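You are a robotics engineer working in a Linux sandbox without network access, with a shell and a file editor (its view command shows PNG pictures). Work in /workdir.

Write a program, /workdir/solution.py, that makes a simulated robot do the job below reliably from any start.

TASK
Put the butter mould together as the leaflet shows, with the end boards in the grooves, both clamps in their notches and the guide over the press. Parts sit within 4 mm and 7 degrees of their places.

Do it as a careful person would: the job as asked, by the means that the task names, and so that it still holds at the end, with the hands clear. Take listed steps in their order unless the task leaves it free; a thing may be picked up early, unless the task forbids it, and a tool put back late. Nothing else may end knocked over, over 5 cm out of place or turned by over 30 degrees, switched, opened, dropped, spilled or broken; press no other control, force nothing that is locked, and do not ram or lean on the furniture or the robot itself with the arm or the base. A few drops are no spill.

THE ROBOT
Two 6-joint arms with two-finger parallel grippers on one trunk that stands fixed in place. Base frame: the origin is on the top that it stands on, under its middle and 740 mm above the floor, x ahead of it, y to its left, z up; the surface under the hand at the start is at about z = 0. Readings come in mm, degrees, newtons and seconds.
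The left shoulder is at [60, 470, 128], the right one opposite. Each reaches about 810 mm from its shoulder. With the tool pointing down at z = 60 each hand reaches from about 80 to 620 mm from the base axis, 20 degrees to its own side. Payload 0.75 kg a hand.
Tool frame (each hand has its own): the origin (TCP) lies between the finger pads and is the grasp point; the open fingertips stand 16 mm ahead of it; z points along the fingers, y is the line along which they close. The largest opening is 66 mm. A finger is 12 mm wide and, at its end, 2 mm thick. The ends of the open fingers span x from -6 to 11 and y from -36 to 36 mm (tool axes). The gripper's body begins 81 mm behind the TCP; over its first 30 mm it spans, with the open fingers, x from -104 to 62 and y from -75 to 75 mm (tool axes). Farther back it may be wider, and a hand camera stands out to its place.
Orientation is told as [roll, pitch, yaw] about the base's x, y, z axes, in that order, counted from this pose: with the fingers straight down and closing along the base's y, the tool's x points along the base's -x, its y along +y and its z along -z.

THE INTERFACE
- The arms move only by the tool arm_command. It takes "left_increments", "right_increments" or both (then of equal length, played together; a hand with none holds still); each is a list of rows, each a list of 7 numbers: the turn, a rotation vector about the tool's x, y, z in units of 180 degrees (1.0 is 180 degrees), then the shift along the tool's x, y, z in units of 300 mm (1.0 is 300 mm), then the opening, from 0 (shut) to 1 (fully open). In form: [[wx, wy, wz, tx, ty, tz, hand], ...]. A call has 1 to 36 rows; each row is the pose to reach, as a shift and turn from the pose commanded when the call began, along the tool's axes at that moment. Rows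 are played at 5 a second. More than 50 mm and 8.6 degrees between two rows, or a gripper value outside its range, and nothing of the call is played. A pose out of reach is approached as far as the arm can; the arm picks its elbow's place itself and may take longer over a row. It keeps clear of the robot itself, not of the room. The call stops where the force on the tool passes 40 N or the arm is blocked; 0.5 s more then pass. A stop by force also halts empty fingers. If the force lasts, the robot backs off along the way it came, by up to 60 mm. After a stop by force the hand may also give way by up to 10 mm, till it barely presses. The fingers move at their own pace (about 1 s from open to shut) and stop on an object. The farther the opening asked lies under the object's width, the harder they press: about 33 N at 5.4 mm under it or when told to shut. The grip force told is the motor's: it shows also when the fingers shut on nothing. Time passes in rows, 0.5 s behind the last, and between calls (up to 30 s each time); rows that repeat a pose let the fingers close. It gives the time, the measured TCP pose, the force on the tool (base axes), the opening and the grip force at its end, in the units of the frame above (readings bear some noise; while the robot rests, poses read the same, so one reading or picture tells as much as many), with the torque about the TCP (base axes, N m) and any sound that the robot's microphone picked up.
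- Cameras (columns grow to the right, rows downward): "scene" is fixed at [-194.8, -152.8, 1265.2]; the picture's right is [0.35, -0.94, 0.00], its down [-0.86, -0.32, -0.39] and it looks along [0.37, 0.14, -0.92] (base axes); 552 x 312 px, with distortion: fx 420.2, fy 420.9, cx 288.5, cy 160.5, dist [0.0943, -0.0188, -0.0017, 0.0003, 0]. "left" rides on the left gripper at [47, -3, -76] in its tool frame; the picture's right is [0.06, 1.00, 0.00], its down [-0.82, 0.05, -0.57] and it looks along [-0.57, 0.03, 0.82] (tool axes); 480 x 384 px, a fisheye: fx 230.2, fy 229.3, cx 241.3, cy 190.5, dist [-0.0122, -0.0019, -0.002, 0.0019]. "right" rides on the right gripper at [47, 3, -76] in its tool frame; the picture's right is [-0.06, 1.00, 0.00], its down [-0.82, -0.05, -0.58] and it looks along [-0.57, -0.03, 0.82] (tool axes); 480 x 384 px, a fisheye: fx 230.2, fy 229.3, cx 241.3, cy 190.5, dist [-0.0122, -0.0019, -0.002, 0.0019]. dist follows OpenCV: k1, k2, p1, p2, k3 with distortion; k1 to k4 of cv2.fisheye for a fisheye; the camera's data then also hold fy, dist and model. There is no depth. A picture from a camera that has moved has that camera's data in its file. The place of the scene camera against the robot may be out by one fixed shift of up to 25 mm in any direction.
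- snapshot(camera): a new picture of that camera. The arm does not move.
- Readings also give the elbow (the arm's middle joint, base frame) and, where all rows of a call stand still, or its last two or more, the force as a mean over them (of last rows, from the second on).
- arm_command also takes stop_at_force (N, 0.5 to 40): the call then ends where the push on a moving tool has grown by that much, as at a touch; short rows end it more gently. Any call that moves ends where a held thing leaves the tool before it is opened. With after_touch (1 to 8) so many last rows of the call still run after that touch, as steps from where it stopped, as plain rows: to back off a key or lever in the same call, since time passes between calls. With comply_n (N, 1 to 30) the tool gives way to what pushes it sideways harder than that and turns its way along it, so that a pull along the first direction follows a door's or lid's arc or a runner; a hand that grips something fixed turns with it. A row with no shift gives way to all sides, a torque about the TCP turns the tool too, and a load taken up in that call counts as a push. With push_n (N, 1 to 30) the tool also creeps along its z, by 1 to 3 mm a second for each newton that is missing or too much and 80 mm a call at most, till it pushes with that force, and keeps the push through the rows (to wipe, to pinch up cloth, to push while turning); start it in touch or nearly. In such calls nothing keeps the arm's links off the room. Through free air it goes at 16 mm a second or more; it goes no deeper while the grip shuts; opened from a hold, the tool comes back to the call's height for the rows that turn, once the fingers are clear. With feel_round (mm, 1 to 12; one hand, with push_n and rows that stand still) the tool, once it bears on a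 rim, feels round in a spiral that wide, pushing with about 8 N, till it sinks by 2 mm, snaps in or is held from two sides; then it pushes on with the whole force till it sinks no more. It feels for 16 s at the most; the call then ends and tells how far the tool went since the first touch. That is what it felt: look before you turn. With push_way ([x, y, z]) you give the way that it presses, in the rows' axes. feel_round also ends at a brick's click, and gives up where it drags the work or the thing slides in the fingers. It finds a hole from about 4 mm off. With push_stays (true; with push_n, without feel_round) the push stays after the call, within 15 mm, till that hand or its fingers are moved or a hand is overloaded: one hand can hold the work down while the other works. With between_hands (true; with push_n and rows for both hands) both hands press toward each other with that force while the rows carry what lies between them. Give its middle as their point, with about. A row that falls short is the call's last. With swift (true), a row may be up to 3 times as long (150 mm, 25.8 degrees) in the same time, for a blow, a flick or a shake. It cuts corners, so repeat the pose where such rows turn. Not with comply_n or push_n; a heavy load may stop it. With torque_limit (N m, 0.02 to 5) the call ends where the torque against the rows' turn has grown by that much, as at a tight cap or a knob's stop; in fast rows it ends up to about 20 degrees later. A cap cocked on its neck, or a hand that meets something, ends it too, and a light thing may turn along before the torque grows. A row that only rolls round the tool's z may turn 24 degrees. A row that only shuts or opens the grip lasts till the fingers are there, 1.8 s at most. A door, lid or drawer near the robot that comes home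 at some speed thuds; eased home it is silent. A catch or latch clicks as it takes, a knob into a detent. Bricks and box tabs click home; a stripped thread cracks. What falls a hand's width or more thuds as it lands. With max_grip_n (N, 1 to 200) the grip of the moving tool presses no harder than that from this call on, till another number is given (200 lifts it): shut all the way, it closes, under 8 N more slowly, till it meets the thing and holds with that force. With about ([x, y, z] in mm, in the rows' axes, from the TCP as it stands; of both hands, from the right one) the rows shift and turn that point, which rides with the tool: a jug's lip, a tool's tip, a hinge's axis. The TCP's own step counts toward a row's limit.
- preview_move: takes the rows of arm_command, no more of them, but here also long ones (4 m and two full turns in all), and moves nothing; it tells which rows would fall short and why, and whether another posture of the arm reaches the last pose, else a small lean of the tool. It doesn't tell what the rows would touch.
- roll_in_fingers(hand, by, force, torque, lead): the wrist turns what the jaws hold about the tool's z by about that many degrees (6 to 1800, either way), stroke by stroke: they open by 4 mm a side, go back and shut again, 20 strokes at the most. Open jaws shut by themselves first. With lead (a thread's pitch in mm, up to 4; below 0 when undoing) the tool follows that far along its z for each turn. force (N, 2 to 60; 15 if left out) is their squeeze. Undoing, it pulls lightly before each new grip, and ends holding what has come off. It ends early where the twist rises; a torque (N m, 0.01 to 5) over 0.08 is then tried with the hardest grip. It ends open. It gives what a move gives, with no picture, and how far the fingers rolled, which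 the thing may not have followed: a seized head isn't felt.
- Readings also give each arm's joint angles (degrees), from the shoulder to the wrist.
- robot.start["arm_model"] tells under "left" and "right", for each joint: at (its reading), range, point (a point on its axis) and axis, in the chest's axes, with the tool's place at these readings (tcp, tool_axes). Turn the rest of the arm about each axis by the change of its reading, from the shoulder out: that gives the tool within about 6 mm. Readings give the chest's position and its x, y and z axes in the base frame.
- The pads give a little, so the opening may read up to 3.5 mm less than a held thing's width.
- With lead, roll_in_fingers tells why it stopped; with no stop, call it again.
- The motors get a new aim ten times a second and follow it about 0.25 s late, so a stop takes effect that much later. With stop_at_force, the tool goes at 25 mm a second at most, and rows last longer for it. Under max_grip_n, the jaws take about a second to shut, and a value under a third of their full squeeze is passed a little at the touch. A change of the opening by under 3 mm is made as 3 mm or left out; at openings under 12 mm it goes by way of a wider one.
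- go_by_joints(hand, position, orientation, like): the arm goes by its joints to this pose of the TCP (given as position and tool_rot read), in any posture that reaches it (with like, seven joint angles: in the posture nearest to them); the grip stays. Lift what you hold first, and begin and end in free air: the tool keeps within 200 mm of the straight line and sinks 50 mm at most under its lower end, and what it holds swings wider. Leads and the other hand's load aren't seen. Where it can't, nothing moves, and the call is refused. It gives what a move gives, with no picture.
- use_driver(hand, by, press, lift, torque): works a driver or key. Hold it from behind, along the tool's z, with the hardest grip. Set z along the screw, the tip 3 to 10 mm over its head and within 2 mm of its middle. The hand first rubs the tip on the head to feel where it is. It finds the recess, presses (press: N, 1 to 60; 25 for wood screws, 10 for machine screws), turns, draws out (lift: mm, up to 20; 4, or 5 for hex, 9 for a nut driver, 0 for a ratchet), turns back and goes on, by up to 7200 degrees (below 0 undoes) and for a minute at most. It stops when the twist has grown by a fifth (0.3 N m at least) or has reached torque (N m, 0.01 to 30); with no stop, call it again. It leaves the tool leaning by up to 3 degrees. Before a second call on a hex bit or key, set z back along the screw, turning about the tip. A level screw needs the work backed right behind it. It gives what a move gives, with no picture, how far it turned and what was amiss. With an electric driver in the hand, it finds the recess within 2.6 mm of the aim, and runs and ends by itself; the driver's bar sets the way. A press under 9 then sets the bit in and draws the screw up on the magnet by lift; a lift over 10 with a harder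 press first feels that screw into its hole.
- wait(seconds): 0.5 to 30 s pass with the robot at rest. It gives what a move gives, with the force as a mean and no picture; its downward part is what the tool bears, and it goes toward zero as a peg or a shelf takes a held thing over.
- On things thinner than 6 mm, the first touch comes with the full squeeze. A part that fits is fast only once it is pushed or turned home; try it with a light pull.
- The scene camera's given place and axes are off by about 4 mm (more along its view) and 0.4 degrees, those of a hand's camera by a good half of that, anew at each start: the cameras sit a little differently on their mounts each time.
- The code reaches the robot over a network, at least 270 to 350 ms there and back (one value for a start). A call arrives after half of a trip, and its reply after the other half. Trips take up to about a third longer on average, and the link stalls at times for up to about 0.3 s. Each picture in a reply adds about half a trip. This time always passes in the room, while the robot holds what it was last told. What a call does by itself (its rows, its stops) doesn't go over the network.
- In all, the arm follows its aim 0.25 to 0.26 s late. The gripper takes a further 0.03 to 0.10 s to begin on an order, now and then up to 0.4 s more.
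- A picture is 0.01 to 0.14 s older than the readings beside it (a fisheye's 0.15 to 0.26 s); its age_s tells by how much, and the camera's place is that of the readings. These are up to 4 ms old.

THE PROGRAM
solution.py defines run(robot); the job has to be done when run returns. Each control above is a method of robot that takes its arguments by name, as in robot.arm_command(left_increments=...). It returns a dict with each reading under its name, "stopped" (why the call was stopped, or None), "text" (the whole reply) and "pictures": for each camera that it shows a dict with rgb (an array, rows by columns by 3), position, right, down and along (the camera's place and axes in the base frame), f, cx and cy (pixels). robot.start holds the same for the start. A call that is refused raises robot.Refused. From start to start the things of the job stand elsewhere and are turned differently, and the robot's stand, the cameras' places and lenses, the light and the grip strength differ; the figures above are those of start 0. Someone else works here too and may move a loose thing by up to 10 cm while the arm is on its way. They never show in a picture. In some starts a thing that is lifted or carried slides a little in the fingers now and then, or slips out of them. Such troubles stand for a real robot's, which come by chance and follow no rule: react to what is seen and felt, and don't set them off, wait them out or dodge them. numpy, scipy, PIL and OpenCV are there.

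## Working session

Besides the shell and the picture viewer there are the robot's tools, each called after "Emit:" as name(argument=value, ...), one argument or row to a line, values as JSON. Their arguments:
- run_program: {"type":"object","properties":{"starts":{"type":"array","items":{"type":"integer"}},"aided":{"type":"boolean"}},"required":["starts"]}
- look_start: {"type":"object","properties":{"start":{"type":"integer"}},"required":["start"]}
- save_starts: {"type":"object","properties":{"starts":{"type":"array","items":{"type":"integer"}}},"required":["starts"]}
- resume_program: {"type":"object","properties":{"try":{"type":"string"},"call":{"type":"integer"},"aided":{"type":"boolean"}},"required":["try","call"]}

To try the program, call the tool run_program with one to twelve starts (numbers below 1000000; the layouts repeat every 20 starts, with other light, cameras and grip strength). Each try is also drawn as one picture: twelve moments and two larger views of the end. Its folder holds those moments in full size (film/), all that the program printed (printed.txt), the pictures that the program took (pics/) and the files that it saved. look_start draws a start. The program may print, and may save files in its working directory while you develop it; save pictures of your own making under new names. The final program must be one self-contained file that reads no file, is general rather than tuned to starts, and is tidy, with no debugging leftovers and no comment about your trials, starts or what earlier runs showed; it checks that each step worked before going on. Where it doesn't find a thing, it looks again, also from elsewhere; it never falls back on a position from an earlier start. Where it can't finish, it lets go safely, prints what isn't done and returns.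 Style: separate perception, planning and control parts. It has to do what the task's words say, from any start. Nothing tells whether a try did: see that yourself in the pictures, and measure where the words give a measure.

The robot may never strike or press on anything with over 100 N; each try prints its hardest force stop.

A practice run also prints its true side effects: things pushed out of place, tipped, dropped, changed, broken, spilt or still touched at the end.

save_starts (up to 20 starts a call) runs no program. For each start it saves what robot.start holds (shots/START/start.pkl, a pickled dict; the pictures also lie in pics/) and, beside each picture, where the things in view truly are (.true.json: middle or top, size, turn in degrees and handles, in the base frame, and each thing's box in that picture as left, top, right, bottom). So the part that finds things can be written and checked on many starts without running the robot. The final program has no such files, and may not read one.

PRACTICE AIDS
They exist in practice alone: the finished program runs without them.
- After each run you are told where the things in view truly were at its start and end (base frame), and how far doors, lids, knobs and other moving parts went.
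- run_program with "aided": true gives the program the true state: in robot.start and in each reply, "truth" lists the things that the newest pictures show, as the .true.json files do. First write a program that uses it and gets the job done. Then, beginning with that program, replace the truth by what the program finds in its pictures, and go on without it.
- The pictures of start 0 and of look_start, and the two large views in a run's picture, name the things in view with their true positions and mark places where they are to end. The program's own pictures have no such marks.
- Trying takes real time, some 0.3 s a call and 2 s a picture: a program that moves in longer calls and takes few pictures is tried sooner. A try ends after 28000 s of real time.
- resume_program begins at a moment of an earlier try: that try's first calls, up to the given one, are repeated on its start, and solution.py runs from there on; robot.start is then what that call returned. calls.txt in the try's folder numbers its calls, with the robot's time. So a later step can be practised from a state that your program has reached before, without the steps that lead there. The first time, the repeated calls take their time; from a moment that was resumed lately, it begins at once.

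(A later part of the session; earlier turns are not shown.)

```bash
cd /workdir && cat src/p5*.py
```

```text
# ======================================================================================
# Perception: finding the things by their colours and keeping track of them
# ======================================================================================

ON_ITS_SIDE = turn("x", 90)


def resting_poses(kind):
    """The ways a thing may stand or lie on z = 0, each with the turn after which it looks the same."""
    shape = SHAPES[kind]
    poses = [(np.eye(4), 360 if kind == "side" else 180)]
    if kind == "clamp":
        poses.append((shift(0, shape.middle[2], shape.high[1]) @ ON_ITS_SIDE, 360))
    return poses


def ways_to_sit(kind):
    """Poses of a part in its seat's frame: first the right one, then riding on a rim, or leaning in its slot."""
    span, level, rim = {"side": (90, 0, 9), "clamp": (SLOT_Y, CLAMP_LEG, 8), "guide": (SLOT_Y + 7, 0, 12)}.get(kind, (50, 0, 10))
    ways = [np.eye(4), shift(z=rim)]
    if kind in ("side", "clamp", "guide"):
        ways += [shift(z=level + rim / 2) @ turn("y", math.degrees(end * rim / span / 2)) @ shift(z=-level) for end in (-1, 1)]
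    if kind == "side":
        ways += [shift(z=6.0) @ turn("x", angle) @ shift(z=-4.5) for angle in (-17, 17)]
    return ways


def colour_evidence(camera, bodies, material):
    """For every pixel: how much likelier it shows this material than what is expected there (-1 to 1)."""
    step = 2 if camera.fisheye else 1
    seen = tones(camera.rgb[::step, ::step])
    pixels = step * np.indices(seen.shape[:2])[::-1].reshape(2, -1).T
    rays, eye = camera.rays(pixels), camera.frame[:3, 3]
    depth, _, expected = cast(bodies, eye, rays)
    spots = (eye + depth[:, None] * rays)[:, :2]
    usable = camera.usable[::step, ::step].ravel() > 0
    inside = usable & ((spots > WORK_AREA[0]) & (spots < WORK_AREA[1])).all(1)
    if inside.sum() < 200:
        return np.zeros(camera.usable.shape, np.float32)
    palette, flat = PALETTE, seen.reshape(-1, 3)
    errors = (flat - palette[expected])[inside]
    flat = flat - np.median(errors[errors[:, 0] >= np.median(errors[:, 0])], axis=0)

    def misfit(tone):
        allowed = [0.38, 0.03, 0.045] + [0.0, 0.25, 0.25] * np.abs(tone - palette[MATERIALS.index("table")])
        return np.minimum((((flat - tone + [0.2, 0.0, 0.0]) / allowed) ** 2).sum(1), 10.0)

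    evidence = np.clip((misfit(palette[expected]) - misfit(palette[MATERIALS.index(material)])) / 5, -1, 1) * usable
    evidence = cv2.GaussianBlur(evidence.reshape(seen.shape[:2]).astype(np.float32), (0, 0), 0.8)
    return cv2.resize(evidence, camera.usable.shape[::-1], interpolation=cv2.INTER_LINEAR)


def likely_places(camera, bodies, kind, area, count=4):
    """The places where most of a thing's colour shows, as (share from -1 to 1, frame), the best first."""
    shape = SHAPES[kind]
    evidence = colour_evidence(camera, bodies, "felt" if kind == "mat" else MATERIALS[shape.material[0]])
    step = 12.0 if kind == "mat" else 6.0
    spots = np.stack(np.meshgrid(*(np.arange(low, high, step) for low, high in area.T), [0.0]), -1).reshape(-1, 3)
    for mat in (body for body in bodies if body.kind == "mat"):
        spots[:, 2] = MAT_TOP * (np.abs(apply(inverse(mat.frame), spots)[:, :2]) < MAT_HALF).all(1)
    if kind != "mat":
        near = cv2.dilate(evidence, np.ones((9, 9), np.uint8) if not camera.fisheye else np.ones((31, 31), np.uint8))
        spots = spots[camera.sample(camera.project(spots + (0, 0, shape.middle[2] / 2))[None], near)[0] > 0.3]
    if not len(spots):
        return []
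    skin = shape.skin[np.random.default_rng(0).permutation(len(shape.skin))[:150 if kind == "mat" else 70]]
    frames, scores = [], []
    for rest, period in resting_poses(kind):
        for yaw in range(-24, 25, 3) if kind == "mat" else range(0, period, 10):
            frames.append(turn("z", yaw) @ rest)
            scores.append(camera.sample(camera.project(spots[:, None] + apply(frames[-1], skin)), evidence).mean(1))
    scores, places = np.array(scores), []
    for flat in np.argsort(-scores, axis=None)[:600]:
        turned, spot = np.unravel_index(flat, scores.shape)
        frame = pose(spots[spot]) @ frames[turned]
        own = apply(frame, skin)
        if any(np.linalg.norm(own.mean(0) - apply(other, skin).mean(0)) < 20 and abs(lean(frame) - lean(other)) < 45
               and abs(wrap(heading(frame) - heading(other), 360 if lean(frame) > 45 or kind == "side" else 180)) < 25
               for _, other in places):
            continue
        if all(body.shape.gap(apply(inverse(body.frame), own)) > -5 for body in bodies if body.kind != "mat"):
            places.append((float(scores[turned, spot]), frame))
            if len(places) == count:
                break
    return places


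def find_lens(camera, told_lens):
    """A hand camera's true pose in the tool's frame, from where the open fingers show in its picture."""
    camera.frame, fingers = told_lens, Body("fingers", np.eye(4))
    for roots in finger_points(FULL_OPENING, FINGER.skin[np.abs(FINGER.skin[:, 2] + 44) < 8]):
        camera.hide(roots, 12)
    fit = Fit(camera, told_lens[:3, 3], [fingers], block_diag(spread(2.2, 0.15), spread(0.02, 0.005)), [fingers])
    return camera.frame if fit.quality("fingers") > 0.5 else told_lens


class Eyes:
    """Takes pictures and keeps the belief in step with them."""

    MATCHED = 0.55                                 # the share of edge points that confirms a place
    SURE = 0.8                                     # with this share no other place is looked for
    PRESENT = 0.4                                  # with less a part isn't in its seat
    SURPRISE = 2.5                                 # the merit by which a less likely story has to be better
    ENOUGH = 25                                    # so many edge points must show to judge by

    def __init__(self, robot, belief):
        self.robot, self.belief = robot, belief
        self.firm = set()                          # things confirmed by a hand's camera
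        self.seated = {}                           # for each filled seat: the part in it
        self.last_told = {}
        self.last = {}

    def group(self, name):
        """The things that move with this one."""
        if name == "mat":
            return [name] + [body.name for body in self.belief.others(name, *(held for held, _ in self.belief.held.values()))]
        mould = ["base", *self.seated.values()]
        return mould if name in mould else [name]

    def picture(self, name, told_tool=None, opening=None):
        """A new picture of the scene camera, or of a hand at rest with these readings."""
        camera = Camera(name, self.robot.snapshot(camera=name)["pictures"][name])
        if name in SIDES:
            camera.told = told_tool
            self.prepare(camera, opening)
        self.belief.aim(camera)
        return camera

    def prepare(self, camera, opening):
        """Leave out the hand's own fingers, and allow for the way it has come since its last picture."""
        mount = self.belief.mounts[camera.name]
        camera.frame, camera.jaws = mount.lens, (mount.lens, opening)
        for corners, _ in FINGER_PIECES:
            lines = np.linspace(corners[:, None], corners[None], 7).reshape(-1, 3)
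            for points in finger_points(opening, lines):
                camera.hide(points, 4)
        mm, degrees = distance(self.last_told.get(camera.name, camera.told), camera.told)
        self.belief.fade(camera.name, 0.93 * math.exp(-mm / 150 - degrees / 60))
        self.last_told[camera.name] = camera.told

    def find_mat(self, camera):
        """Find the mat, with the boards in its racks, in a picture of the scene."""
        belief, saved = self.belief, self.belief.save()
        for _, frame in likely_places(camera, [], "mat", np.array([(180.0, -160.0), (470.0, 160.0)]), 3):
            belief.put("mat", frame, spread(0.1, 0.02))
            for kind, racks in (("side", SIDE_RACKS), ("end", END_RACKS)):
                for number, rack in enumerate(racks, 1):
                    belief.put(f"{kind} {number}", frame @ rack, spread((1.0, 0.4, 0.2), (0.2, 0.05, 0.3)))
            belief.loosen(list(belief.bodies), spread((16.0, 16.0, 0.1), (0.02, 0.02, 2.0)))
            if belief.observe(camera, list(belief.bodies)).quality("mat") > 0.4:
                self.firm = set(belief.bodies)
                return True
            belief.restore(saved)
        return False

    def follow_mat(self, camera):
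        """See in a picture of the scene whether the mat has been shifted, with all that is on it."""
        self._follow(camera, self.group("mat"), [self.doubt_at_rest("mat", mm, mm / 4) for mm in (0.1, 8.0, 35.0)], 0.4)

    def find(self, camera, name, around=None, radius=130.0):
        """Search a picture for a thing, everywhere or round a point. If it isn't found nothing changes."""
        belief, saved, best, kind = self.belief, self.belief.save(), (0.0, None), kind_of(name)
        group = self.group(name)
        riders = {part: inverse(belief[name].frame) @ belief[part].frame for part in group[1:]}
        area = WORK_AREA if around is None else np.clip(around[:2] + [[-radius], [radius]], *WORK_AREA)
        belief.aim(camera)
        for share, frame in likely_places(camera, belief.others(*group), kind, area):
            if share < 0.12:
                break
            belief.put(name, frame, spread(0.2, 0.1))
            for part, place in riders.items():
                belief.attach(part, frame @ place, name, spread(0.5, 0.3))
            belief.loosen(group, self.doubt_at_rest(name, 5.0, 5.0))
            fit = belief.observe(camera, group)
            merit = fit.quality(*group) ** 2 * (share + 0.3)
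            if fit.quality(*group) > self.MATCHED and sum(fit.shown.values()) >= self.ENOUGH and merit > best[0]:
                best = (merit, belief.save())
            belief.restore(saved)
        if best[1] is None:
            return False
        belief.restore(best[1])
        belief.loosen(group, self.doubt_at_rest(name, 2.0, 2.0))
        self.firm -= set(group)
        return True

    def doubt_at_rest(self, name, mm, degrees):
        """A thing on a level surface can only slide and turn; across the mat's edge it may also lean."""
        body = self.belief[name]
        beyond = (np.abs(apply(inverse(self.belief["mat"].frame) @ body.frame, body.shape.corners)[:, :2]) - MAT_HALF).max(1)
        if beyond.min() < 8 and beyond.max() > -8 and len(self.group(name)) == 1:
            return spread((mm, mm, 0.5 * mm), (0.5 * degrees, 0.5 * degrees, degrees))
        return spread((mm, mm, 0.06 * mm), (0.03 * degrees, 0.03 * degrees, degrees))

    def track(self, camera, wanted=None):
        """Update the belief from a hand's picture, above all about a wanted thing and about what is held.

        Returns, for each thing that should show well in it, whether it is where it is believed to be.
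        """
        belief = self.belief
        belief.aim(camera)
        held = belief.held.get(camera.name, [None])[0]
        for body in belief.others("mat", *self.seated.values()):
            belief.loosen(self.group(body.name), spread((0.1, 0.1, 0.02), (0.01, 0.01, 0.06)))
        self._confine(0.85)
        shown = {body.name: Outline(camera, body, belief.others(), 60).count for body in belief.others(held)}
        names = [name for name in shown if shown[name] >= 6]
        target = [name for name in self.group(wanted) if name in names]
        verdict = self._anchor(camera, [name for name in names if name in self.firm and name not in target])
        if held:
            verdict.update(self._follow(camera, [held], self._slides(camera, held)))
        if target:
            moves = [self.doubt_at_rest(self.group(wanted)[0], mm, 0.7 * mm) for mm in (0.3, 3.0, 10.0)]
            verdict.update(self._follow(camera, target, moves))
        for name in names:
            if name not in self.firm and name not in target and shown[name] >= 40:
                verdict.update(self._follow(camera, [name], [self.doubt_at_rest(name, 1.5, 1.5)]))
        belief.aim(camera)
        return verdict

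    def shows_mould(self, verdict):
        """Whether what track() has told agrees with the believed place of the mould."""
        return np.mean([verdict[name] for name in self.group("base") if name in verdict] or [1.0]) > 0.3

    def _slides(self, camera, name):
        """How a held thing may have moved in the fingers: hardly, by a slide, or by a turn about their tips."""
        tool = camera.frame @ inverse(self.belief.mounts[camera.name].lens)
        roll = 2.0 if kind_of(name) in ("press", "guide") else 0.1
        link = lever(self.belief[name].middle - apply(tool, (3.0, 0.0, FINGERTIP - 6.0)))
        return [link @ spread(mm, degrees, tool) @ link.T for mm, degrees in (
            ((0.3, 0.05, 0.3), (roll / 4, 0.3, 0.05)), ((3.5, 0.2, 5.0), (roll, 4.0, roll)), ((2.0, 0.2, 2.0), (roll, 10.0, roll)))]

    def _judge(self, fit, names):
        return {name: fit.quality(name) > self.MATCHED for name in names if fit.shown[name] >= self.ENOUGH}

    def _anchor(self, camera, names):
        """Fix the camera by the things that are known well, leaving out those that don't match."""
        belief, saved = self.belief, self.belief.save()
        if not names:
            return {}
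        fit = belief.observe(camera, names)
        verdict = self._judge(fit, names)
        if all(verdict.values()):
            return verdict
        best = (0.0, saved)
        good = [name for name in names if verdict.get(name, True)]
        for subset, widened in ((good, False), (names, True), (["mat"], True)):
            belief.restore(saved)
            if widened:
                belief.unsettle(camera.name, spread(6.0, 2.5))
            if subset and set(subset) <= set(names):
                fit = belief.observe(camera, subset)
                if fit.quality(*subset) > self.MATCHED and fit.merit - self.SURPRISE * widened > best[0]:
                    best = (fit.merit - self.SURPRISE * widened, belief.save())
                    verdict.update(self._judge(fit, subset))
        belief.restore(best[1])
        return verdict

    def _follow(self, camera, names, moves, least=MATCHED):
        """Fit things that may have moved together, under each allowance for that, and keep the best fit."""
        belief, saved, fits = self.belief, self.belief.save(), []
        for rank, move in enumerate(moves):
            if rank < 2 or max(fit.quality(*names) for _, fit, _ in fits) < self.SURE:
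                belief.loosen(self.group(names[0]), move)
                fit = belief.observe(camera, names)
                fits.append((fit.merit - self.SURPRISE * rank, fit, belief.save()))
                belief.restore(saved)
        _, fit, fitted = max(fits, key=lambda each: each[0])
        self.last[names[0]] = " ".join("%.0f:%.2f" % (m, f.quality(*names)) for m, f, _ in fits)
        if sum(fit.shown.values()) < self.ENOUGH:
            return {}
        if fit.quality(*names) < least:
            return {name: False for name in names}
        belief.restore(fitted)
        if camera.fisheye and sum(fit.shown.values()) > 2 * self.ENOUGH:
            self.firm.update(names)
        return {names[0]: True, **self._judge(fit, names)}

    def examine(self, camera, seat):
        """Try in a picture each way in which the part of a seat may sit.

        Returns the merit of each, and the best share of edges found; None if the part doesn't show.
        """
        belief, saved, fits = self.belief, self.belief.save(), []
        name, place = self.seated[seat], self.belief["base"].frame @ SEATS[seat]
        belief.loosen(self.group("base"), self.doubt_at_rest("base", 0.5, 0.3))
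        loosened = belief.save()
        for number, way in enumerate(ways_to_sit(kind_of(seat))):
            belief.attach(name, place @ way, "base", spread((1.2, 1.2, 0.8), (2.5, 0.8, 1.0), place) if number else 2 * self._play(name, place))
            fits.append(belief.observe(camera, [name]))
            belief.restore(loosened)
        belief.restore(saved)
        belief.aim(camera)
        self.last[name] = " ".join("%.0f:%.2f" % (f.merit, f.quality(name)) for f in fits)
        if fits[0].shown[name] < self.ENOUGH:
            return None
        return np.array([fit.merit for fit in fits]), max(fit.quality(name) for fit in fits)

    # ---- what the hands do to the things

    def grab(self, side, name, tool, hold):
        """The fingers have shut on a thing, drawing it to their middle."""
        belief = self.belief
        grip = inverse(tool) @ belief[name].frame
        belief.held[side] = (name, inverse(belief.mounts[side].lens) @ shift(y=-(grip @ hold)[1, 3]) @ grip)
        roll = 1.5 if kind_of(name) in ("press", "guide") else 0.4
        belief.put(name, belief[name].frame, spread((1.0, 0.8, 1.0), (roll, 1.0, 0.8), tool))

    def release(self, side, tool):
        """The fingers have let go of their thing, which stays about where it was."""
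        belief = self.belief
        name, grip = belief.held.pop(side)
        belief.put(name, tool @ belief.mounts[side].lens @ grip, spread(2.0, 2.0))
        self.firm.discard(name)

    def lose(self, name):
        """A thing has slipped out of the fingers or left its seat, and may be anywhere."""
        self.belief.held = {side: held for side, held in self.belief.held.items() if held[0] != name}
        self.firm.discard(name)
        del self.belief.bodies[name]

    def seat(self, name, seat, frame):
        """A part has gone into its seat, and from now on moves with the mould."""
        self.belief.attach(name, frame, "base", self._play(name, frame))
        self.seated[seat] = name
        self.firm.add(name)

    def disturb(self):
        """Allow that a touch has shifted the mould, and the parts within their play."""
        self.belief.loosen(self.group("base"), spread((1.0, 1.0, 0.05), (0.03, 0.03, 0.6)))
        self._confine(0.6)

    @staticmethod
    def _play(name, frame):
        """How far a part can move in its seat."""
        return spread((0.4, 0.45, 0.25), (0.6, 0.2, 0.35), frame) * (2.5 if kind_of(name) in ("press", "guide") else 1.0)

    def _confine(self, kept):
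        """Seated parts move within their play: keep only a share of what was seen of them."""
        for seat, name in self.seated.items():
            place = self.belief["base"].frame @ SEATS[seat]
            if place[:3, 0] @ self.belief[name].frame[:3, 0] < 0:
                place = place @ turn("z", 180)
            self.belief.attach(name, place, "base", self._play(name, place), kept)
```

```bash
cd /workdir && cat src/p6*.py src/p7*.py
```

```text
# ======================================================================================
# Control: moving a soft arm
# ======================================================================================

class Trouble(Exception):
    """A step didn't work out; what is said tells why."""


def read_pose(reply, side):
    rotation = Rotation.from_euler("xyz", reply[side + "_tool_rot"], degrees=True).as_matrix()
    return pose(reply[side + "_position"], rotation) @ DOWN


class Arm:
    """Moves one arm to true poses.

    A joint stops short of its command by its friction, so the command leads in the way the joint is
    going. What is still missing after a move through free air is added to the next commands.
    """

    FRICTION = np.array([0.18, 0.75, 0.2, 0.1, 0.15, 0.18])
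    SMALLEST = np.array([0.07, 0.3, 0.12, 0.12, 0.12, 0.12])

    def __init__(self, robot, side, mount):
        self.robot, self.side, self.mount = robot, side, mount
        self.opening, self.lead, self.sag = FULL_OPENING, np.zeros(6), np.zeros(6)
        self._read(robot.start)
        self.command = tool_pose(side, self.joints)

    @property
    def tool(self):
        return self.mount.tool(self.joints)

    def _read(self, reply):
        self.told, self.width = read_pose(reply, self.side), reply[self.side + "_grip_width"]
        self.joints, self.load = joint_angles(self.side, self.told), reply[self.side + "_wrist_force"][2]

    def _play(self, poses):
        """Command the poses, one a row. If the robot ends the call early, its command is where it stands."""
        for first in range(0, len(poses), 36):
            steps = [inverse(self.command) @ each for each in poses[first:first + 36]]
            rows = [[*Rotation.from_matrix(step[:3, :3]).as_rotvec() / np.pi, *step[:3, 3] / 300,
                     self.opening / FULL_OPENING] for step in steps]
            try:
                reply = self.robot.arm_command(**{self.side + "_increments": np.array(rows).tolist()})
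            except self.robot.Refused as refusal:
                raise Trouble(f"the {self.side} arm refused to move: {refusal}") from refusal
            self._read(reply)
            self.command = poses[first:first + 36][-1]
            if reply["stopped"] or "out of reach" in reply["text"]:
                self.command, self.lead = tool_pose(self.side, self.joints - self.sag), np.zeros(6)
                raise Trouble(f"the {self.side} arm was stopped: {reply['stopped'] or 'out of reach'}")

    def follow(self, path, touching=False):
        """Pass through joint positions, a row for each."""
        poses, previous = [], self.joints
        moving = np.abs(np.array(path) - self.joints).max(0) > self.SMALLEST
        for joints in path:
            change = np.where(moving, joints - previous, 0.0)
            self.lead = np.clip(self.lead + change / 0.08, -1.0, 1.0)
            last, goal = poses[-1] if poses else self.command, tool_pose(self.side, joints + self.lead * self.FRICTION - self.sag)
            mm, degrees = distance(last, goal)
            poses += between(last, goal, int(max(mm / 48, degrees / 8.3)) + 1)
            previous = joints
        far = np.abs(path[-1] - self.joints).max() > 3.0
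        self._play(poses + 2 * poses[-1:])
        if not touching or self.tool[2, 3] < self.mount.tool(path[-1])[2, 3] - 1.0:
            self.sag = np.clip(self.sag + (0.8 if far else 0.5) * (self.joints - path[-1]), -3.0, 3.0)

    def line(self, start, goal, step):
        """Joint positions along a straight way between two tool poses."""
        mm, degrees = distance(start, goal)
        return [self.mount.joints(each) for each in between(start, goal, int(max(mm / step, 5 * degrees / step)) + 1)]

    def move(self, goal, step=8.0, touching=False):
        """Go straight to a tool pose, at so many mm a row."""
        path = self.line(self.tool, goal, step)
        if min(map(slack, path)) < min(-4.0, slack(self.joints) - 0.5):
            raise Trouble(f"the {self.side} arm can't reach there")
        self.follow(path, touching)

    def raised(self, tool, height):
        """The tool pose that much higher, drawn in toward the shoulder as far as the arm needs."""
        inward = unit((shoulder(self.side) - tool[:3, 3]) * (1, 1, 0))
        for way in range(0, 200, 4):
            higher = pose(way * inward + (0, 0, height)) @ tool
            joints = self.mount.joints(higher)
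            if joints[2] > 26 and joints[4] < 121:
                break
        return higher

    def travel(self, goal, cruise, step=40.0):
        """Go to a tool pose by way of a height: up, across by the joints, and down."""
        ends = []
        for tool in (self.tool, goal):
            rise = max(cruise - tool[2, 3], 0.0)
            ends.append([self.mount.joints(self.raised(tool, rise * k / 6) if k and rise else tool) for k in range(7)])
        corners = np.array([self.joints] + ends[0][1:] + ends[1][::-1])
        speeds = np.array([9.0, 9.0, 9.0, 6.0, 6.0, 5.2])
        length = np.concatenate([[0.0], np.cumsum(np.linalg.norm(np.diff(corners, axis=0) * speeds, axis=1) + 1e-6)])
        count = int(length[-1] / step) + 3
        pace = np.minimum(np.minimum(np.arange(count) + 1.0, count - np.arange(count)), 3.0)
        way = np.cumsum(pace) / pace.sum() * length[-1]
        self.follow(list(np.array([np.interp(way, length, column) for column in corners.T]).T))

    def relax(self):
        """Stop pressing on whatever the tool touches."""
        self.lead = np.zeros(6)
        goal = tool_pose(self.side, self.joints - self.sag)
        self._play(between(self.command, goal, int(distance(self.command, goal)[0] / 10) + 1))

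    def set_opening(self, opening):
        """Open or shut the fingers, and wait till they are there."""
        rows = 2 + int(abs(opening - self.width) / 13)
        self.opening = opening
        self._play([self.command] * rows)


# ======================================================================================
# Planning: where the parts belong, how to take them, and where the base should stand
# ======================================================================================

@dataclass(frozen=True)
class Handling:
    """How a kind of part is pinched and put in."""

    width: float                                   # between the fingers
    tips: float                                    # height of the fingertips in the part's frame
    angles: tuple                                  # turns about z of the closing line, from the y axis
    gates: tuple                                   # heights over its seat at which it has to fit into something
    play: tuple                                    # how exactly it has to arrive there, along and across
    last: float = 2.5                              # the height from which it slides home by its own weight
    release: float = 11.0                          # by so much the fingers open to let it go
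    offsets: tuple = (0.0,)                        # places of the pinch along the part
    edge: tuple = ()                               # a lower edge that goes through the last gate first,
    tilt: float = 0.0                              # with the part tilted by so much


HANDLING = {"side": Handling(14.0, 42.0, (0, 180), (9.0,), (1.4, 0.9), release=24.0, edge=(90, 0, 0), tilt=3.5),
            "end": Handling(10.0, 36.0, (0, 180), (65.0,), (1.0, 0.7), 11.0, 20.0, (0.0, -7.0, 7.0, -13.0, 13.0)),
            "clamp": Handling(14.0, 29.0, (0, 180), (28.0, 8.0), (1.2, 0.9), 1.0, edge=(0, 7, CLAMP_LEG), tilt=15.0),
            "press": Handling(28.0, 76.0, tuple(range(0, 360, 15)), (65.0,), (0.9, 0.9), release=16.0),
            "guide": Handling(48.0, 15.0, tuple(a + b for a in (0, 180) for b in range(-45, 46, 15)), (35.0, 12.0), (1.0, 1.0))}
HOVER = 18.0                                       # the height over a gate from which the seat is looked at
LIFT = 32.0                                        # the height at which a taken part is looked at


def half_turns(kind):
    """The turns that leave a part looking the same."""
    return [np.eye(4)] if kind == "side" else [np.eye(4), turn("z", 180)]


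def seat_frame(belief, seat, seated):
    """Where a part belongs, going by where the parts that take it truly stand."""
    base, frame = belief["base"].frame, SEATS[seat]
    if kind_of(seat) == "side":
        return base @ shift(y=0.2 * np.sign(frame[1, 3])) @ frame

    def top(other, x=0.0):
        body = belief[seated[other]]
        return apply(inverse(base) @ body.frame, (x, 0, body.shape.high[2]))

    near, far = top("side -y", frame[0, 3]), top("side +y", -frame[0, 3])
    middle, yaw = (near + far) / 2, math.degrees(math.atan2(near[0] - far[0], far[1] - near[1]))
    if seat == "press":
        middle[0], yaw = (top("end -x")[0] + top("end +x")[0]) / 2, yaw / 2
    if seat == "guide":
        knob = top("press")
        middle, yaw = np.clip(middle * (0, 1, 0), knob - 0.9, knob + 0.9), 0.0
    return base @ shift(middle[0], middle[1], frame[2, 3]) @ turn("z", yaw) @ pose(rotation=frame[:3, :3])


def pinch(tips, angle, tilt):
    """The tool's pose with its fingertips at a point, turned about z and tilted about the closing line."""
    return pose(tips) @ turn("z", angle) @ turn("y", tilt) @ DOWN @ shift(z=-FINGERTIP)


def clearance(belief, points, *ignored):
    """The least distance of points from the things, the table, the robot's pole and the leaflet."""
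    gaps = [body.shape.gap(apply(inverse(body.frame), points)) for body in belief.others(*ignored)]
    ahead = apply(inverse(belief["mat"].frame), points)[:, 0]
    return min(gaps + [points[:, 2].min(), np.hypot(points[:, 0], points[:, 1]).min() - 50,
                       (175 + 0.6 * points[:, 2] - ahead).min()])


def rack_clearance(belief, points):
    return RACKS.gap(apply(inverse(belief["mat"].frame), points * (1, 1, 0) + (0, 0, MAT_TOP + 6)))


def hand_clearance(belief, tool, opening, *ignored):
    """The room round the fingers; the palm has to keep farther off."""
    fingers = clearance(belief, apply(tool, np.vstack(finger_points(opening))), *ignored)
    return min(fingers, clearance(belief, apply(tool, PALM.skin)) - 8.0)


def strain(arm, tools):
    """What it costs an arm to take these poses; infinite if it can't."""
    joints = [arm.mount.joints(tool) for tool in tools]
    least = min(map(slack, joints))
    return np.inf if least < 4.0 else 40.0 / (least - 2.0) + 0.01 * max(abs(q[5]) for q in joints)


@dataclass(frozen=True)
class Grasp:
    arm: Arm
    hold: np.ndarray                               # the tool's pose in the part's frame
    width: float
    opening: float


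def fitting_opening(belief, name, hold, width):
    """The widest opening with which the fingers can come down round a part; None if there is none."""
    tool, openings = belief[name].frame @ hold, [min(width + room, FULL_OPENING) for room in (40, 24, 16, 11)]
    gaps = [min(hand_clearance(belief, shift(z=up) @ tool, opening, name) for up in (0, 14, 28)) for opening in openings]
    best = int(np.argmax(np.minimum(gaps, 5.0)))
    return openings[best] if gaps[best] > 0.4 else None


def holds(kind):
    """The pinches of a standing part, each with what it costs."""
    handling = HANDLING[kind]
    for angle, tilt, offset in itertools.product(handling.angles, range(-42, 43, 6), handling.offsets):
        hold = pinch((offset, 0, handling.tips + 4 * abs(math.sin(math.radians(tilt)))), angle, tilt)
        cost = (tilt / 12) ** 2 + abs(wrap(angle, 180)) / 45 + abs(offset) / 12
        if kind == "end":                          # its lean shows only if the camera sees its narrow face
            cost += max(0.0, SHAPES[kind].high[0] + 20 - abs(apply(hold, LENS)[0])) / 4
        yield hold, cost


def plan_grasp(belief, arms, name, goals):
    """The easiest way to take a standing part and put it at one of the goals, each (label, frame).

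    Returns the grasp, the goal's label and the half turn to put the part in with; None if there is no way.
    """
    body, handling, options = belief[name], HANDLING[kind_of(name)], []
    for arm, (hold, cost) in itertools.product(arms, holds(body.kind)):
        cost += strain(arm, [shift(z=up) @ body.frame @ hold for up in (0, LIFT + 15)]) / 2
        if cost < np.inf:
            for (label, frame), half in itertools.product(goals, half_turns(body.kind)):
                putting = strain(arm, [frame @ shift(z=up) @ half @ hold for up in (0, handling.gates[0] + HOVER)])
                options.append((cost + putting, arm, hold, label, half, frame @ half @ hold))
    for cost, arm, hold, label, half, tool in sorted(options, key=lambda option: option[0])[:150]:
        if cost < np.inf and hand_clearance(belief, tool, handling.width + handling.release, name) > 0.0:
            opening = fitting_opening(belief, name, hold, handling.width)
            if opening:
                return Grasp(arm, hold, handling.width, opening), label, half
    return None


def plan_straightening(arms, upright):
    """The easiest pinch of a side that should stand in this frame."""
    options = [(cost + strain(arm, [shift(z=up) @ upright @ hold for up in (0, 55)]), arm, hold)
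               for arm, (hold, cost) in itertools.product(arms, holds("side"))]
    _, arm, hold = min(options, key=lambda option: option[0])
    return Grasp(arm, hold, HANDLING["side"].width, FULL_OPENING)


def free_place(belief, arm, name, hold, keep_clear=()):
    """The nearest roomy place on the mat where an arm can stand what it holds; None if there is none."""
    body, mat = belief[name], belief["mat"].frame
    taken = [Body("base", frame) for frame in (belief["base"].frame, *keep_clear)]
    raised = body.shape.skin * (1, 1, 0) + (0, 0, 8)
    places = [mat @ shift(x, y, MAT_TOP) @ turn("z", yaw) for x in range(-130, 131, 20) for y in range(-250, 251, 20)
              for yaw in range(0, 360, 30)]
    places.sort(key=lambda frame: np.dot(distance(body.frame, frame), (1.0, 0.6)))
    for margin in (30.0, 20.0, 10.0):
        for frame in places:
            if (np.abs(apply(inverse(mat) @ frame, body.shape.corners)[:, :2]) > MAT_HALF - 5).any():
                continue
            points = apply(frame, raised)
            if (min(other.shape.gap(apply(inverse(other.frame), points), 60.0) for other in taken) >= 1.5 * margin
                    and min(clearance(belief, points + (0, 0, 12), name, "mat"), rack_clearance(belief, points)) >= margin
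                    and strain(arm, [shift(z=up) @ frame @ hold for up in (0, 50)]) < 6.0
                    and hand_clearance(belief, frame @ hold, HANDLING[body.kind].width + 24, name, "mat") >= margin / 2):
                return frame
    return None


def plan_handover(belief, arms, name):
    """How to stand up a clamp that lies on its side: one hand lifts it by the bar and offers it to the other.

    Returns the first hand's grasp, the frame in which the clamp is offered and the second hand's grasp.
    """
    body, bar, options = belief[name], (CLAMP_LEG + SHAPES["clamp"].high[2]) / 2, []
    flip = turn("z", 0 if body.frame[2, 1] > 0 else 180)
    for giver, taker in itertools.permutations(arms):
        offers = [shift(x, 0, 215) @ turn("z", yaw + (180 if giver.side == "right" else 0)) @ turn("x", 45)
                  for x in (280, 340) for yaw in (0, -25, 25)]
        for along, angle, tilt in itertools.product((-27, 27), (0, 180), (0, -12, 12, -24, 24)):
            hold = shift(along, -4.0 + abs(tilt) / 12, bar) @ turn("x", -90) @ pinch((0, 0, 0), angle, tilt)
            lifting = strain(giver, [shift(z=up) @ body.frame @ flip @ hold for up in (0, LIFT + 15)])
            for offer, other_angle in itertools.product(offers if lifting < np.inf else (), (0, 180)):
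                other = pinch((-along, 0, CLAMP_LEG + 4), other_angle, 0)
                cost = strain(giver, [offer @ hold]) + strain(taker, [offer @ shift(z=up) @ other for up in (0, 50)])
                options.append((lifting + cost + (tilt / 12) ** 2, giver, hold, offer, taker, other))
    for cost, giver, hold, offer, taker, other in sorted(options, key=lambda option: option[0])[:200]:
        opening = fitting_opening(belief, name, flip @ hold, 18.0) if cost < np.inf else None
        if opening:
            return Grasp(giver, flip @ hold, 18.0, opening), offer @ flip, Grasp(taker, flip @ other, 14.0, 46.0)
    return None


def workable(belief, arms, base, seats, tilts):
    """Whether the base would stand firm there, with every seat in reach of the arm on its parts' side."""
    loads = apply(inverse(belief["mat"].frame) @ base, [(x, y, 0) for x in (-68, 68) for y in (-44, 44)])
    if (np.abs(loads[:, :2]) > MAT_HALF).any():
        return False
    for seat in seats:
        handling = HANDLING[kind_of(seat)]
        hover = base @ SEATS[seat] @ shift(z=handling.gates[0] + HOVER)
        arm = arms["left" if kind_of(seat) in ("side", "press") else "right"]
        angles = (0,) if len(handling.angles) == 2 else (0, -45, 45)
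        if not any(arm.mount.joints(hover @ pinch((0, 0, handling.tips), angle, tilt))[2] > 31
                   for angle in angles for tilt in tilts):
            return False
    return True


def plan_base_move(belief, arms, ignored=()):
    """The nearest workable place that the base can be moved to by its rim: (grasp, frame), or None."""
    start = belief["base"].frame
    level = shift(start[0, 3], start[1, 3], MAT_TOP) @ turn("z", heading(start))
    moves = itertools.product(range(-144, 145, 12), range(-144, 145, 12), range(-90, 91, 10))
    moves = sorted(moves, key=lambda move: math.hypot(move[0], move[1], 1.2 * move[2]))
    skin = SHAPES["base"].skin
    skin = skin[(np.abs(skin[:, :2]) > (104, 64)).any(1) & (skin[:, 2] > 8)]

    def room(frame):
        points = apply(frame, skin)
        return min(clearance(belief, points, "base", "mat", *ignored), rack_clearance(belief, points))

    for tilts, margin in (((0, -10, 10), 14.0), ((0, -20, 20), 6.0), ((0, -20, 20, -32, 32), 3.0)):
        for x, y, yaw in moves:
            goal = shift(x, y) @ level @ turn("z", yaw)
            if not (workable(belief, arms, shift(x=-6) @ goal, (), tilts) and workable(belief, arms, goal, SEATS, tilts)):
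                continue
            if room(goal) < margin or min(map(room, between(level, goal, 8))) < min(4.0, room(level) - 0.5):
                continue
            grasp = rim_grasp(belief, arms, [start] + between(level, goal, 3), ignored)
            if grasp:
                return grasp, goal
    return None


def rim_grasp(belief, arms, frames, ignored):
    """The easiest pinch of the base's rim, one finger in a slot, that can follow it through the frames."""
    options = []
    for arm, y, x, angle, tilt in itertools.product(arms.values(), (-59, 59), (0, -30, 30), (0, 180), (0, -12, 12)):
        hold = pinch((x, y, SLOT_FLOOR + 2.0 + abs(tilt) / 12), angle, tilt)
        tools = [frame @ hold for frame in frames]
        rolls = [arm.mount.joints(tool)[5] for tool in tools]
        if np.ptp(rolls) < 150:
            cost = strain(arm, tools + [shift(z=50) @ tools[0], shift(z=50) @ tools[-1]])
            options.append((cost + (tilt / 8) ** 2 + abs(x) / 20 + tools[0][0, 3] / 20, arm, hold, tools))
    for cost, arm, hold, tools in sorted(options, key=lambda option: option[0]):
        if cost < np.inf and all(hand_clearance(belief, tool, 30.0, "base", "mat", *ignored) > 6.0 for tool in tools):
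            return Grasp(arm, hold, 18.0, 30.0)
    return None


def plan_clearing(belief, arms):
    """A loose part that keeps the base from a workable place, with the frames that the base would pass."""
    loose = [name for name in belief.bodies if kind_of(name) in ("clamp", "press", "guide")]
    plan = plan_base_move(belief, arms, loose)
    if plan is None or not loose:
        return None
    way = between(belief["base"].frame, plan[1], 4)
    return min(loose, key=lambda name: min(SHAPES["base"].gap(apply(inverse(frame) @ belief[name].frame,
                                                                     belief[name].shape.skin)) for frame in way)), way


def viewpoint(arms, spot, range_):
    """An arm and a tool pose from which the hand's camera looks at a spot; None if there is none."""
    options = []
    for arm, tilt, yaw in itertools.product(arms, range(0, -41, -10), (0, -30, 30)):
        away = spot - shoulder(arm.side)
        tool = pinch((0, 0, 0), math.degrees(math.atan2(away[1], away[0])) + yaw, tilt)
        tool = pose(spot - apply(tool, LENS + range_ * np.array([-0.2, 0.0, 1.0]))) @ tool
        if tool[2, 3] > 140:
            options.append((strain(arm, [tool]) + (tilt / 20) ** 2 + abs(yaw) / 30 + np.linalg.norm(away) / 100, arm, tool))
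    cost, arm, tool = min(options, key=lambda option: option[0], default=(np.inf, None, None))
    return (arm, tool) if cost < np.inf else None
```

```bash
cd /workdir && cat src/p8*.py
```

```text
# ======================================================================================
# Control: handling the things, with a look at every step
# ======================================================================================

class Hands:
    """Both arms, guided by their cameras."""

    def __init__(self, robot):
        mounts = {}
        for side in SIDES:
            camera = Camera(side, robot.start["pictures"][side])
            mounts[side] = HandMount(side, find_lens(camera, inverse(read_pose(robot.start, side)) @ camera.told))
        self.belief = Belief({"scene": FixedMount(), **mounts})
        self.eyes = Eyes(robot, self.belief)
        self.arms = {side: Arm(robot, side, mounts[side]) for side in SIDES}
        self.camera = None                         # the newest picture of a hand

    def held_by(self, arm):
        return self.belief.held.get(arm.side, [None])[0]

    def carried(self, arm):
        """The pose of what an arm holds, in its tool's frame."""
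        return arm.mount.lens @ self.belief.held[arm.side][1]

    # ---- getting about

    def go(self, arm, goal):
        """Take an arm to a tool pose, with the other arm out of the way."""
        for other in self.arms.values():
            if other is not arm:
                self.park(other)
        self.cross(arm, goal)

    def cross(self, arm, goal):
        """Take an arm to a tool pose, passing over everything."""
        name, below = self.held_by(arm), FINGERTIP + 4
        if name:
            points = apply(self.carried(arm), self.belief[name].shape.corners)
            below = max(-(points @ tool[2, :3]).min() for tool in (arm.tool, goal))
        others = self.belief.others(*map(self.held_by, self.arms.values()))
        tops = [apply(body.frame, body.shape.corners)[:, 2].max() for body in others]
        near = np.linalg.norm((goal - arm.tool)[:2, 3]) < 20 and distance(arm.tool, goal)[1] < 12
        arm.travel(goal, 0.0 if near else min(max(tops + [115.0]), 140.0) + below + 22, 30.0 if name else 42.0)

    def park(self, arm):
        goal = pose(shoulder(arm.side) + (260, 20 * SIDES[arm.side], 110)) @ DOWN
        if distance(arm.tool, goal)[0] > 60:
            self.cross(arm, goal)

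    # ---- looking

    def look(self, arm, wanted=None):
        """Take a picture with a hand; tells for each thing in view whether it is where it is believed."""
        self.camera = self.eyes.picture(arm.side, arm.told, arm.width)
        return self.eyes.track(self.camera, wanted)

    def inspect(self, spot, range_, wanted=None, arms=None):
        """Look at a spot with an empty hand; None if no hand gets there."""
        view = viewpoint([arm for arm in arms or self.arms.values() if not self.held_by(arm)], spot, range_)
        if view is None:
            return None
        arm, tool = view
        arm.opening = FULL_OPENING
        self.go(arm, tool)
        return self.look(arm, wanted)

    def overview(self):
        """A picture of the scene camera, with the arms out of its way."""
        for arm in self.arms.values():
            self.park(arm)
        return self.eyes.picture("scene")

    def find_again(self, name):
        """Search for a thing: in the newest picture, from the scene camera, then from all round."""
        belief, eyes = self.belief, self.eyes
        last = belief[name].middle if name in belief.bodies else None
        if last is not None and self.camera is not None and eyes.find(self.camera, name, last, 150.0):
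            return
        if eyes.find(self.overview(), name):
            return
        spots = [apply(belief["mat"].frame, (x, y, 0)) for y in (0, -270, 270) for x in (-90, 90)]
        for spot in ([] if last is None else [last]) + spots:
            if self.inspect(spot, 290.0) is not None and eyes.find(self.camera, name):
                return
        raise Trouble(f"the {name} can't be found")

    # ---- taking

    def approach(self, name, plan):
        """Bring a hand over a thing and see it there. plan() gives the grasp first, with whatever else."""
        for _ in range(5):
            planned = plan()
            if planned is None:
                raise Trouble(f"there is no way to take the {name}")
            grasp, believed = planned[0], self.belief[name].frame
            grasp.arm.opening = FULL_OPENING
            self.go(grasp.arm, self.above(name, grasp, 34.0))
            if not self.look(grasp.arm, name).get(name):
                self.find_again(name)
            elif max(distance(believed, self.belief[name].frame)) < 12.0:
                return planned
        raise Trouble(f"the {name} can't be seen well enough")

    def above(self, name, grasp, gap=None):
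        """The tool's pose for a grasp, or with the fingertips a gap over the thing."""
        body = self.belief[name]
        tool = body.frame @ grasp.hold
        if gap is None:
            return tool
        top = apply(body.frame, body.shape.corners)[:, 2].max()
        return grasp.arm.raised(tool, top + gap - apply(tool, (0, 0, FINGERTIP))[2])

    def take(self, name, grasp):
        """From over a thing: come down round it and shut the fingers on it."""
        arm, believed = grasp.arm, self.belief[name].frame
        arm.opening = grasp.opening
        arm.move(self.above(name, grasp, 12.0))
        if not self.look(arm, name).get(name) or max(distance(believed, self.belief[name].frame)) > 12.0:
            raise Trouble(f"the {name} is no longer under the hand")
        if np.linalg.norm((self.above(name, grasp) - arm.tool)[:2, 3]) > 2.0:
            arm.move(self.above(name, grasp, 8.0))
        self.grip(name, grasp)

    def grip(self, name, grasp):
        """Move the open fingers round a thing and shut them."""
        arm, goal = grasp.arm, self.above(name, grasp)
        for _ in range(4):
            arm.move(goal, 6.0)
            miss = np.abs((inverse(goal) @ arm.tool)[:3, 3])
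            if (miss < (2.5, 1.2, 1.5)).all() and distance(goal, arm.tool)[1] < 0.8:
                break
        if miss.max() > 5.0:
            raise Trouble(f"the fingers don't get round the {name}")
        tool = arm.tool
        arm.set_opening(0.0)
        if not -5.0 < arm.width - grasp.width < 2.5:
            raise Trouble(f"the fingers have shut to {arm.width:.0f} mm, not on the {name}")
        self.eyes.grab(arm.side, name, tool, grasp.hold)

    def lift(self, name, grasp):
        """Take a thing and see it hang in the fingers."""
        self.take(name, grasp)
        grasp.arm.move(grasp.arm.raised(grasp.arm.tool, LIFT), 6.0)
        self.check_hold(grasp.arm)

    def check_hold(self, arm, wanted=None):
        """Look how a thing hangs in the fingers, and where a wanted thing is."""
        name = self.held_by(arm)
        if arm.width < HANDLING[kind_of(name)].width - 6.0:
            raise Trouble(f"the {name} has slipped out")
        return self.look(arm, wanted)

    # ---- letting go

    def let_go(self, arm, room=11.0):
        """Open the fingers by so much and draw them up off whatever is between them."""
        arm.relax()
        if self.held_by(arm):
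            self.eyes.release(arm.side, arm.tool)
        arm.set_opening(min(max(arm.width + room, arm.opening), FULL_OPENING))
        arm.move(arm.raised(arm.tool, 48.0), 7.0)
        arm.opening = FULL_OPENING

    def put_down(self, arm, keep_clear=()):
        """Stand what an arm holds on a free place of the mat."""
        name = self.held_by(arm)
        self.belief[name].frame = arm.tool @ self.carried(arm)
        frame = free_place(self.belief, arm, name, inverse(self.carried(arm)), keep_clear)
        if frame is None:
            raise Trouble(f"there is no free place for the {name}")
        self.go(arm, arm.raised(frame @ inverse(self.carried(arm)), LIFT + 10))
        for height in (HOVER, 7.0):
            self.check_hold(arm)
            arm.move(shift(z=height) @ frame @ inverse(self.carried(arm)), 4.0)
        arm.move(shift(z=-3.0) @ frame @ inverse(self.carried(arm)), 2.0, touching=True)
        self.let_go(arm, HANDLING[kind_of(name)].release)
        self.look(arm, name)

    def shift_base(self, grasp, goal):
        """From over the base: pinch its rim and carry it, just off the mat, to a new place."""
        arm = grasp.arm
        self.take("base", grasp)
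        start, hold = self.belief["base"].frame, inverse(self.carried(arm))
        level = shift(*start[:2, 3], MAT_TOP) @ turn("z", heading(start))
        for frame in [level, level, *between(level, goal, int(np.dot(distance(level, goal), (1.0, 1.5)) / 40) + 1)]:
            tool = shift(z=14.0) @ frame @ hold
            arm.move(tool, 5.0, touching=frame is not level)
            if distance(arm.tool, tool)[0] > 18.0:
                break
        frame = arm.tool @ inverse(hold)
        level = shift(*frame[:2, 3], MAT_TOP) @ turn("z", heading(frame))
        arm.move(shift(z=-3.0) @ level @ hold, 3.0, touching=True)
        self.let_go(arm, 9.0)
        self.belief.put("base", level, spread((3.0, 3.0, 0.7), (0.5, 0.5, 3.0)))

    def straighten(self, name, grasp, upright):
        """Stand a leaning side up in its slot, by shutting the fingers round it."""
        arm, tool = grasp.arm, upright @ grasp.hold
        astride = pose(0.4 * (self.belief[name].middle - apply(upright, SHAPES["side"].middle)) * (1, 1, 0)) @ tool
        arm.opening = FULL_OPENING
        self.go(arm, arm.raised(astride, 55.0))
        arm.move(shift(z=10.0) @ astride, 5.0)
        arm.move(shift(z=10.0) @ tool, 2.0)
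        arm.set_opening(grasp.width + 3.0)
        self.let_go(arm, HANDLING["side"].release)
        self.belief.attach(name, upright, "base", spread(0.8, (3.0, 0.3, 0.4), upright))

    def hand_over(self, name, giving, offer, taking):
        """Offer a held thing in a frame and take it with the other hand."""
        giver, taker = giving.arm, taking.arm
        self.go(giver, offer @ inverse(self.carried(giver)))
        self.check_hold(giver)
        taker.opening = taking.opening
        self.cross(taker, self.belief[name].frame @ taking.hold @ shift(z=-70.0))
        self.look(taker)
        taker.move(self.belief[name].frame @ taking.hold @ shift(z=-30.0))
        self.check_hold(giver)
        self.look(taker)
        self.grip(name, taking)
        del self.belief.held[giver.side]
        giver.set_opening(min(giver.width + 22.0, FULL_OPENING))
        giver.move(giver.tool @ shift(z=-60.0))
        giver.opening = FULL_OPENING
        self.park(giver)
        self.belief.loosen([name], spread(2.0, 2.0))
        self.check_hold(taker)


class Insertion:
    """Lowers a held part into its seat, gate by gate; heights count from the seat.

    It is never pressed: where it comes to bear on something it is lifted, looked at and tried again.
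    """

    TRIES = ((0, 0), (0, 0), (0, 1.1), (0, -1.1), (1.3, 0), (-1.3, 0), (0, 2.0), (0, -2.0))
    LEADS = (4.0, 6.0, 8.0)                        # so far the arm aims below the part at a gate
    BEARING = 6.5                                  # N, read when the part bears on something

    def __init__(self, hands, arm, place):
        self.hands, self.arm, self.place = hands, arm, place    # place() gives the seat's frame
        self.name = hands.held_by(arm)
        self.handling, shape = HANDLING[kind_of(self.name)], hands.belief[self.name].shape
        self.feet = np.array([(x, y, 0) for x in (shape.low[0], shape.high[0]) for y in (shape.low[1], shape.high[1])])
        self.stance = np.eye(4)                    # how the part is meant to hang, in the seat's frame

    def tool(self, height, stance=None):
        stance = self.stance if stance is None else stance
        return self.place() @ shift(z=height) @ stance @ inverse(self.hands.carried(self.arm))

    def offsets(self):
        """How far the part's lower corners are from where they would be at height zero."""
        frame = inverse(self.place()) @ self.arm.tool @ self.hands.carried(self.arm)
        return apply(frame, self.feet) - apply(self.stance, self.feet)

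    def height(self):
        return float(self.offsets()[:, 2].mean())

    def lined_up(self, factor=1.0):
        return (np.abs(self.offsets()[:, :2]).max(0) < factor * np.array(self.handling.play)).all()

    def look(self):
        """Whether the mould shows where it is believed to be."""
        return self.hands.eyes.shows_mould(self.hands.check_hold(self.arm, "base"))

    def run(self):
        self.arrive()
        for gate in self.handling.gates:
            for miss in self.TRIES:
                if self.pass_gate(gate, shift(*miss)) and (gate > self.handling.gates[-1] or self.descend(self.handling.last)):
                    break
                self.arm.move(shift(z=gate + 12.0 - self.offsets()[:, 2].min()) @ self.arm.tool, 4.0)
                self.hands.eyes.disturb()
            else:
                raise Trouble(f"the {self.name} doesn't go in")

    def arrive(self):
        """Bring the part over its seat and see the mould under it."""
        for _ in range(3):
            self.hands.go(self.arm, self.arm.raised(self.tool(self.handling.gates[0] + HOVER), 8.0))
            if not (self.look() or self.look()):
                self.hands.find_again("base")
            elif np.abs(self.offsets()[:, :2]).max() < 20:
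                return
        raise Trouble("the mould can't be seen well enough")

    def pass_gate(self, gate, miss):
        """Aim so far beside a gate and lower the part through it."""
        if self.handling.edge and gate == self.handling.gates[-1]:
            passed = self.tilt_in(gate, miss)
        else:
            self.stance = miss
            self.line_up(gate)
            passed = self.sink(gate - 5.0)
        self.stance = np.eye(4)
        self.look()
        return passed and self.offsets()[:, 2].max() < gate - 2.0

    def tilt_in(self, gate, miss):
        """Dip one lower edge into the gap, draw it against the gap's wall, and lower the other edge."""
        tilt = self.handling.tilt

        def tilted(end, outward, degrees):
            edge = np.multiply(self.handling.edge, (end, end, 1))
            way = unit(edge * (1, 1, 0))
            return nudged(miss, np.concatenate([outward * way, math.radians(degrees) * np.cross((0, 0, 1), way)]), edge)

        end = max((-1, 1), key=lambda end: slack(self.arm.mount.joints(self.tool(gate + 10.0, tilted(end, -3.0, tilt)))))
        self.stance = tilted(end, -3.0, tilt)
        self.line_up(gate)
        if not self.sink(gate - 4.5) and self.height() > gate - 1.5:
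            return False
        for self.stance in (tilted(end, 3.5, tilt), tilted(end, 2.0, 0.0)):
            self.arm.move(self.tool(gate - 6.5), 2.0 + tilt / 5, touching=True)
            self.sink(gate - 5.0)
        return True

    def line_up(self, gate):
        """Hover exactly over a gate, coming down a little with every correction."""
        if self.height() > gate + 14.0 or not self.lined_up(3.0):
            self.arm.move(self.tool(gate + 11.0), 4.0)
        for _ in range(3):
            self.look()
            if self.height() < gate - 3.0 or (self.height() < gate + 10.0 and self.lined_up(1.3)):
                return
            for _ in range(4):
                height = self.height()
                self.arm.move(self.tool(np.clip(height - 1.5, min(max(height, gate + 3.0), gate + 4.5), gate + 8.5)), 3.0)
                if self.lined_up():
                    break

    def sink(self, height):
        """Lower the part to a height with little force; False if it comes to bear on something before."""
        for lead in self.LEADS:
            before = np.inf
            while height + 1.0 < self.height() < before - 0.6:
                before = self.height()
                self.arm.move(self.tool(max(before - lead, height + 1.5 - lead)), 2.0, touching=True)
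            if self.height() <= height + 1.0 or self.arm.load > self.BEARING:
                break
        return self.height() <= height + 1.0

    def descend(self, height):
        """Lower the part between what guides it, keeping it in the middle."""
        before = np.inf
        while height + 8.0 < self.height() < before - 2.0:
            before = self.height()
            self.arm.move(self.tool(max(before - 14.0, height + 5.0)), 4.0)
            self.look()
        return self.sink(height + 1.0)
```

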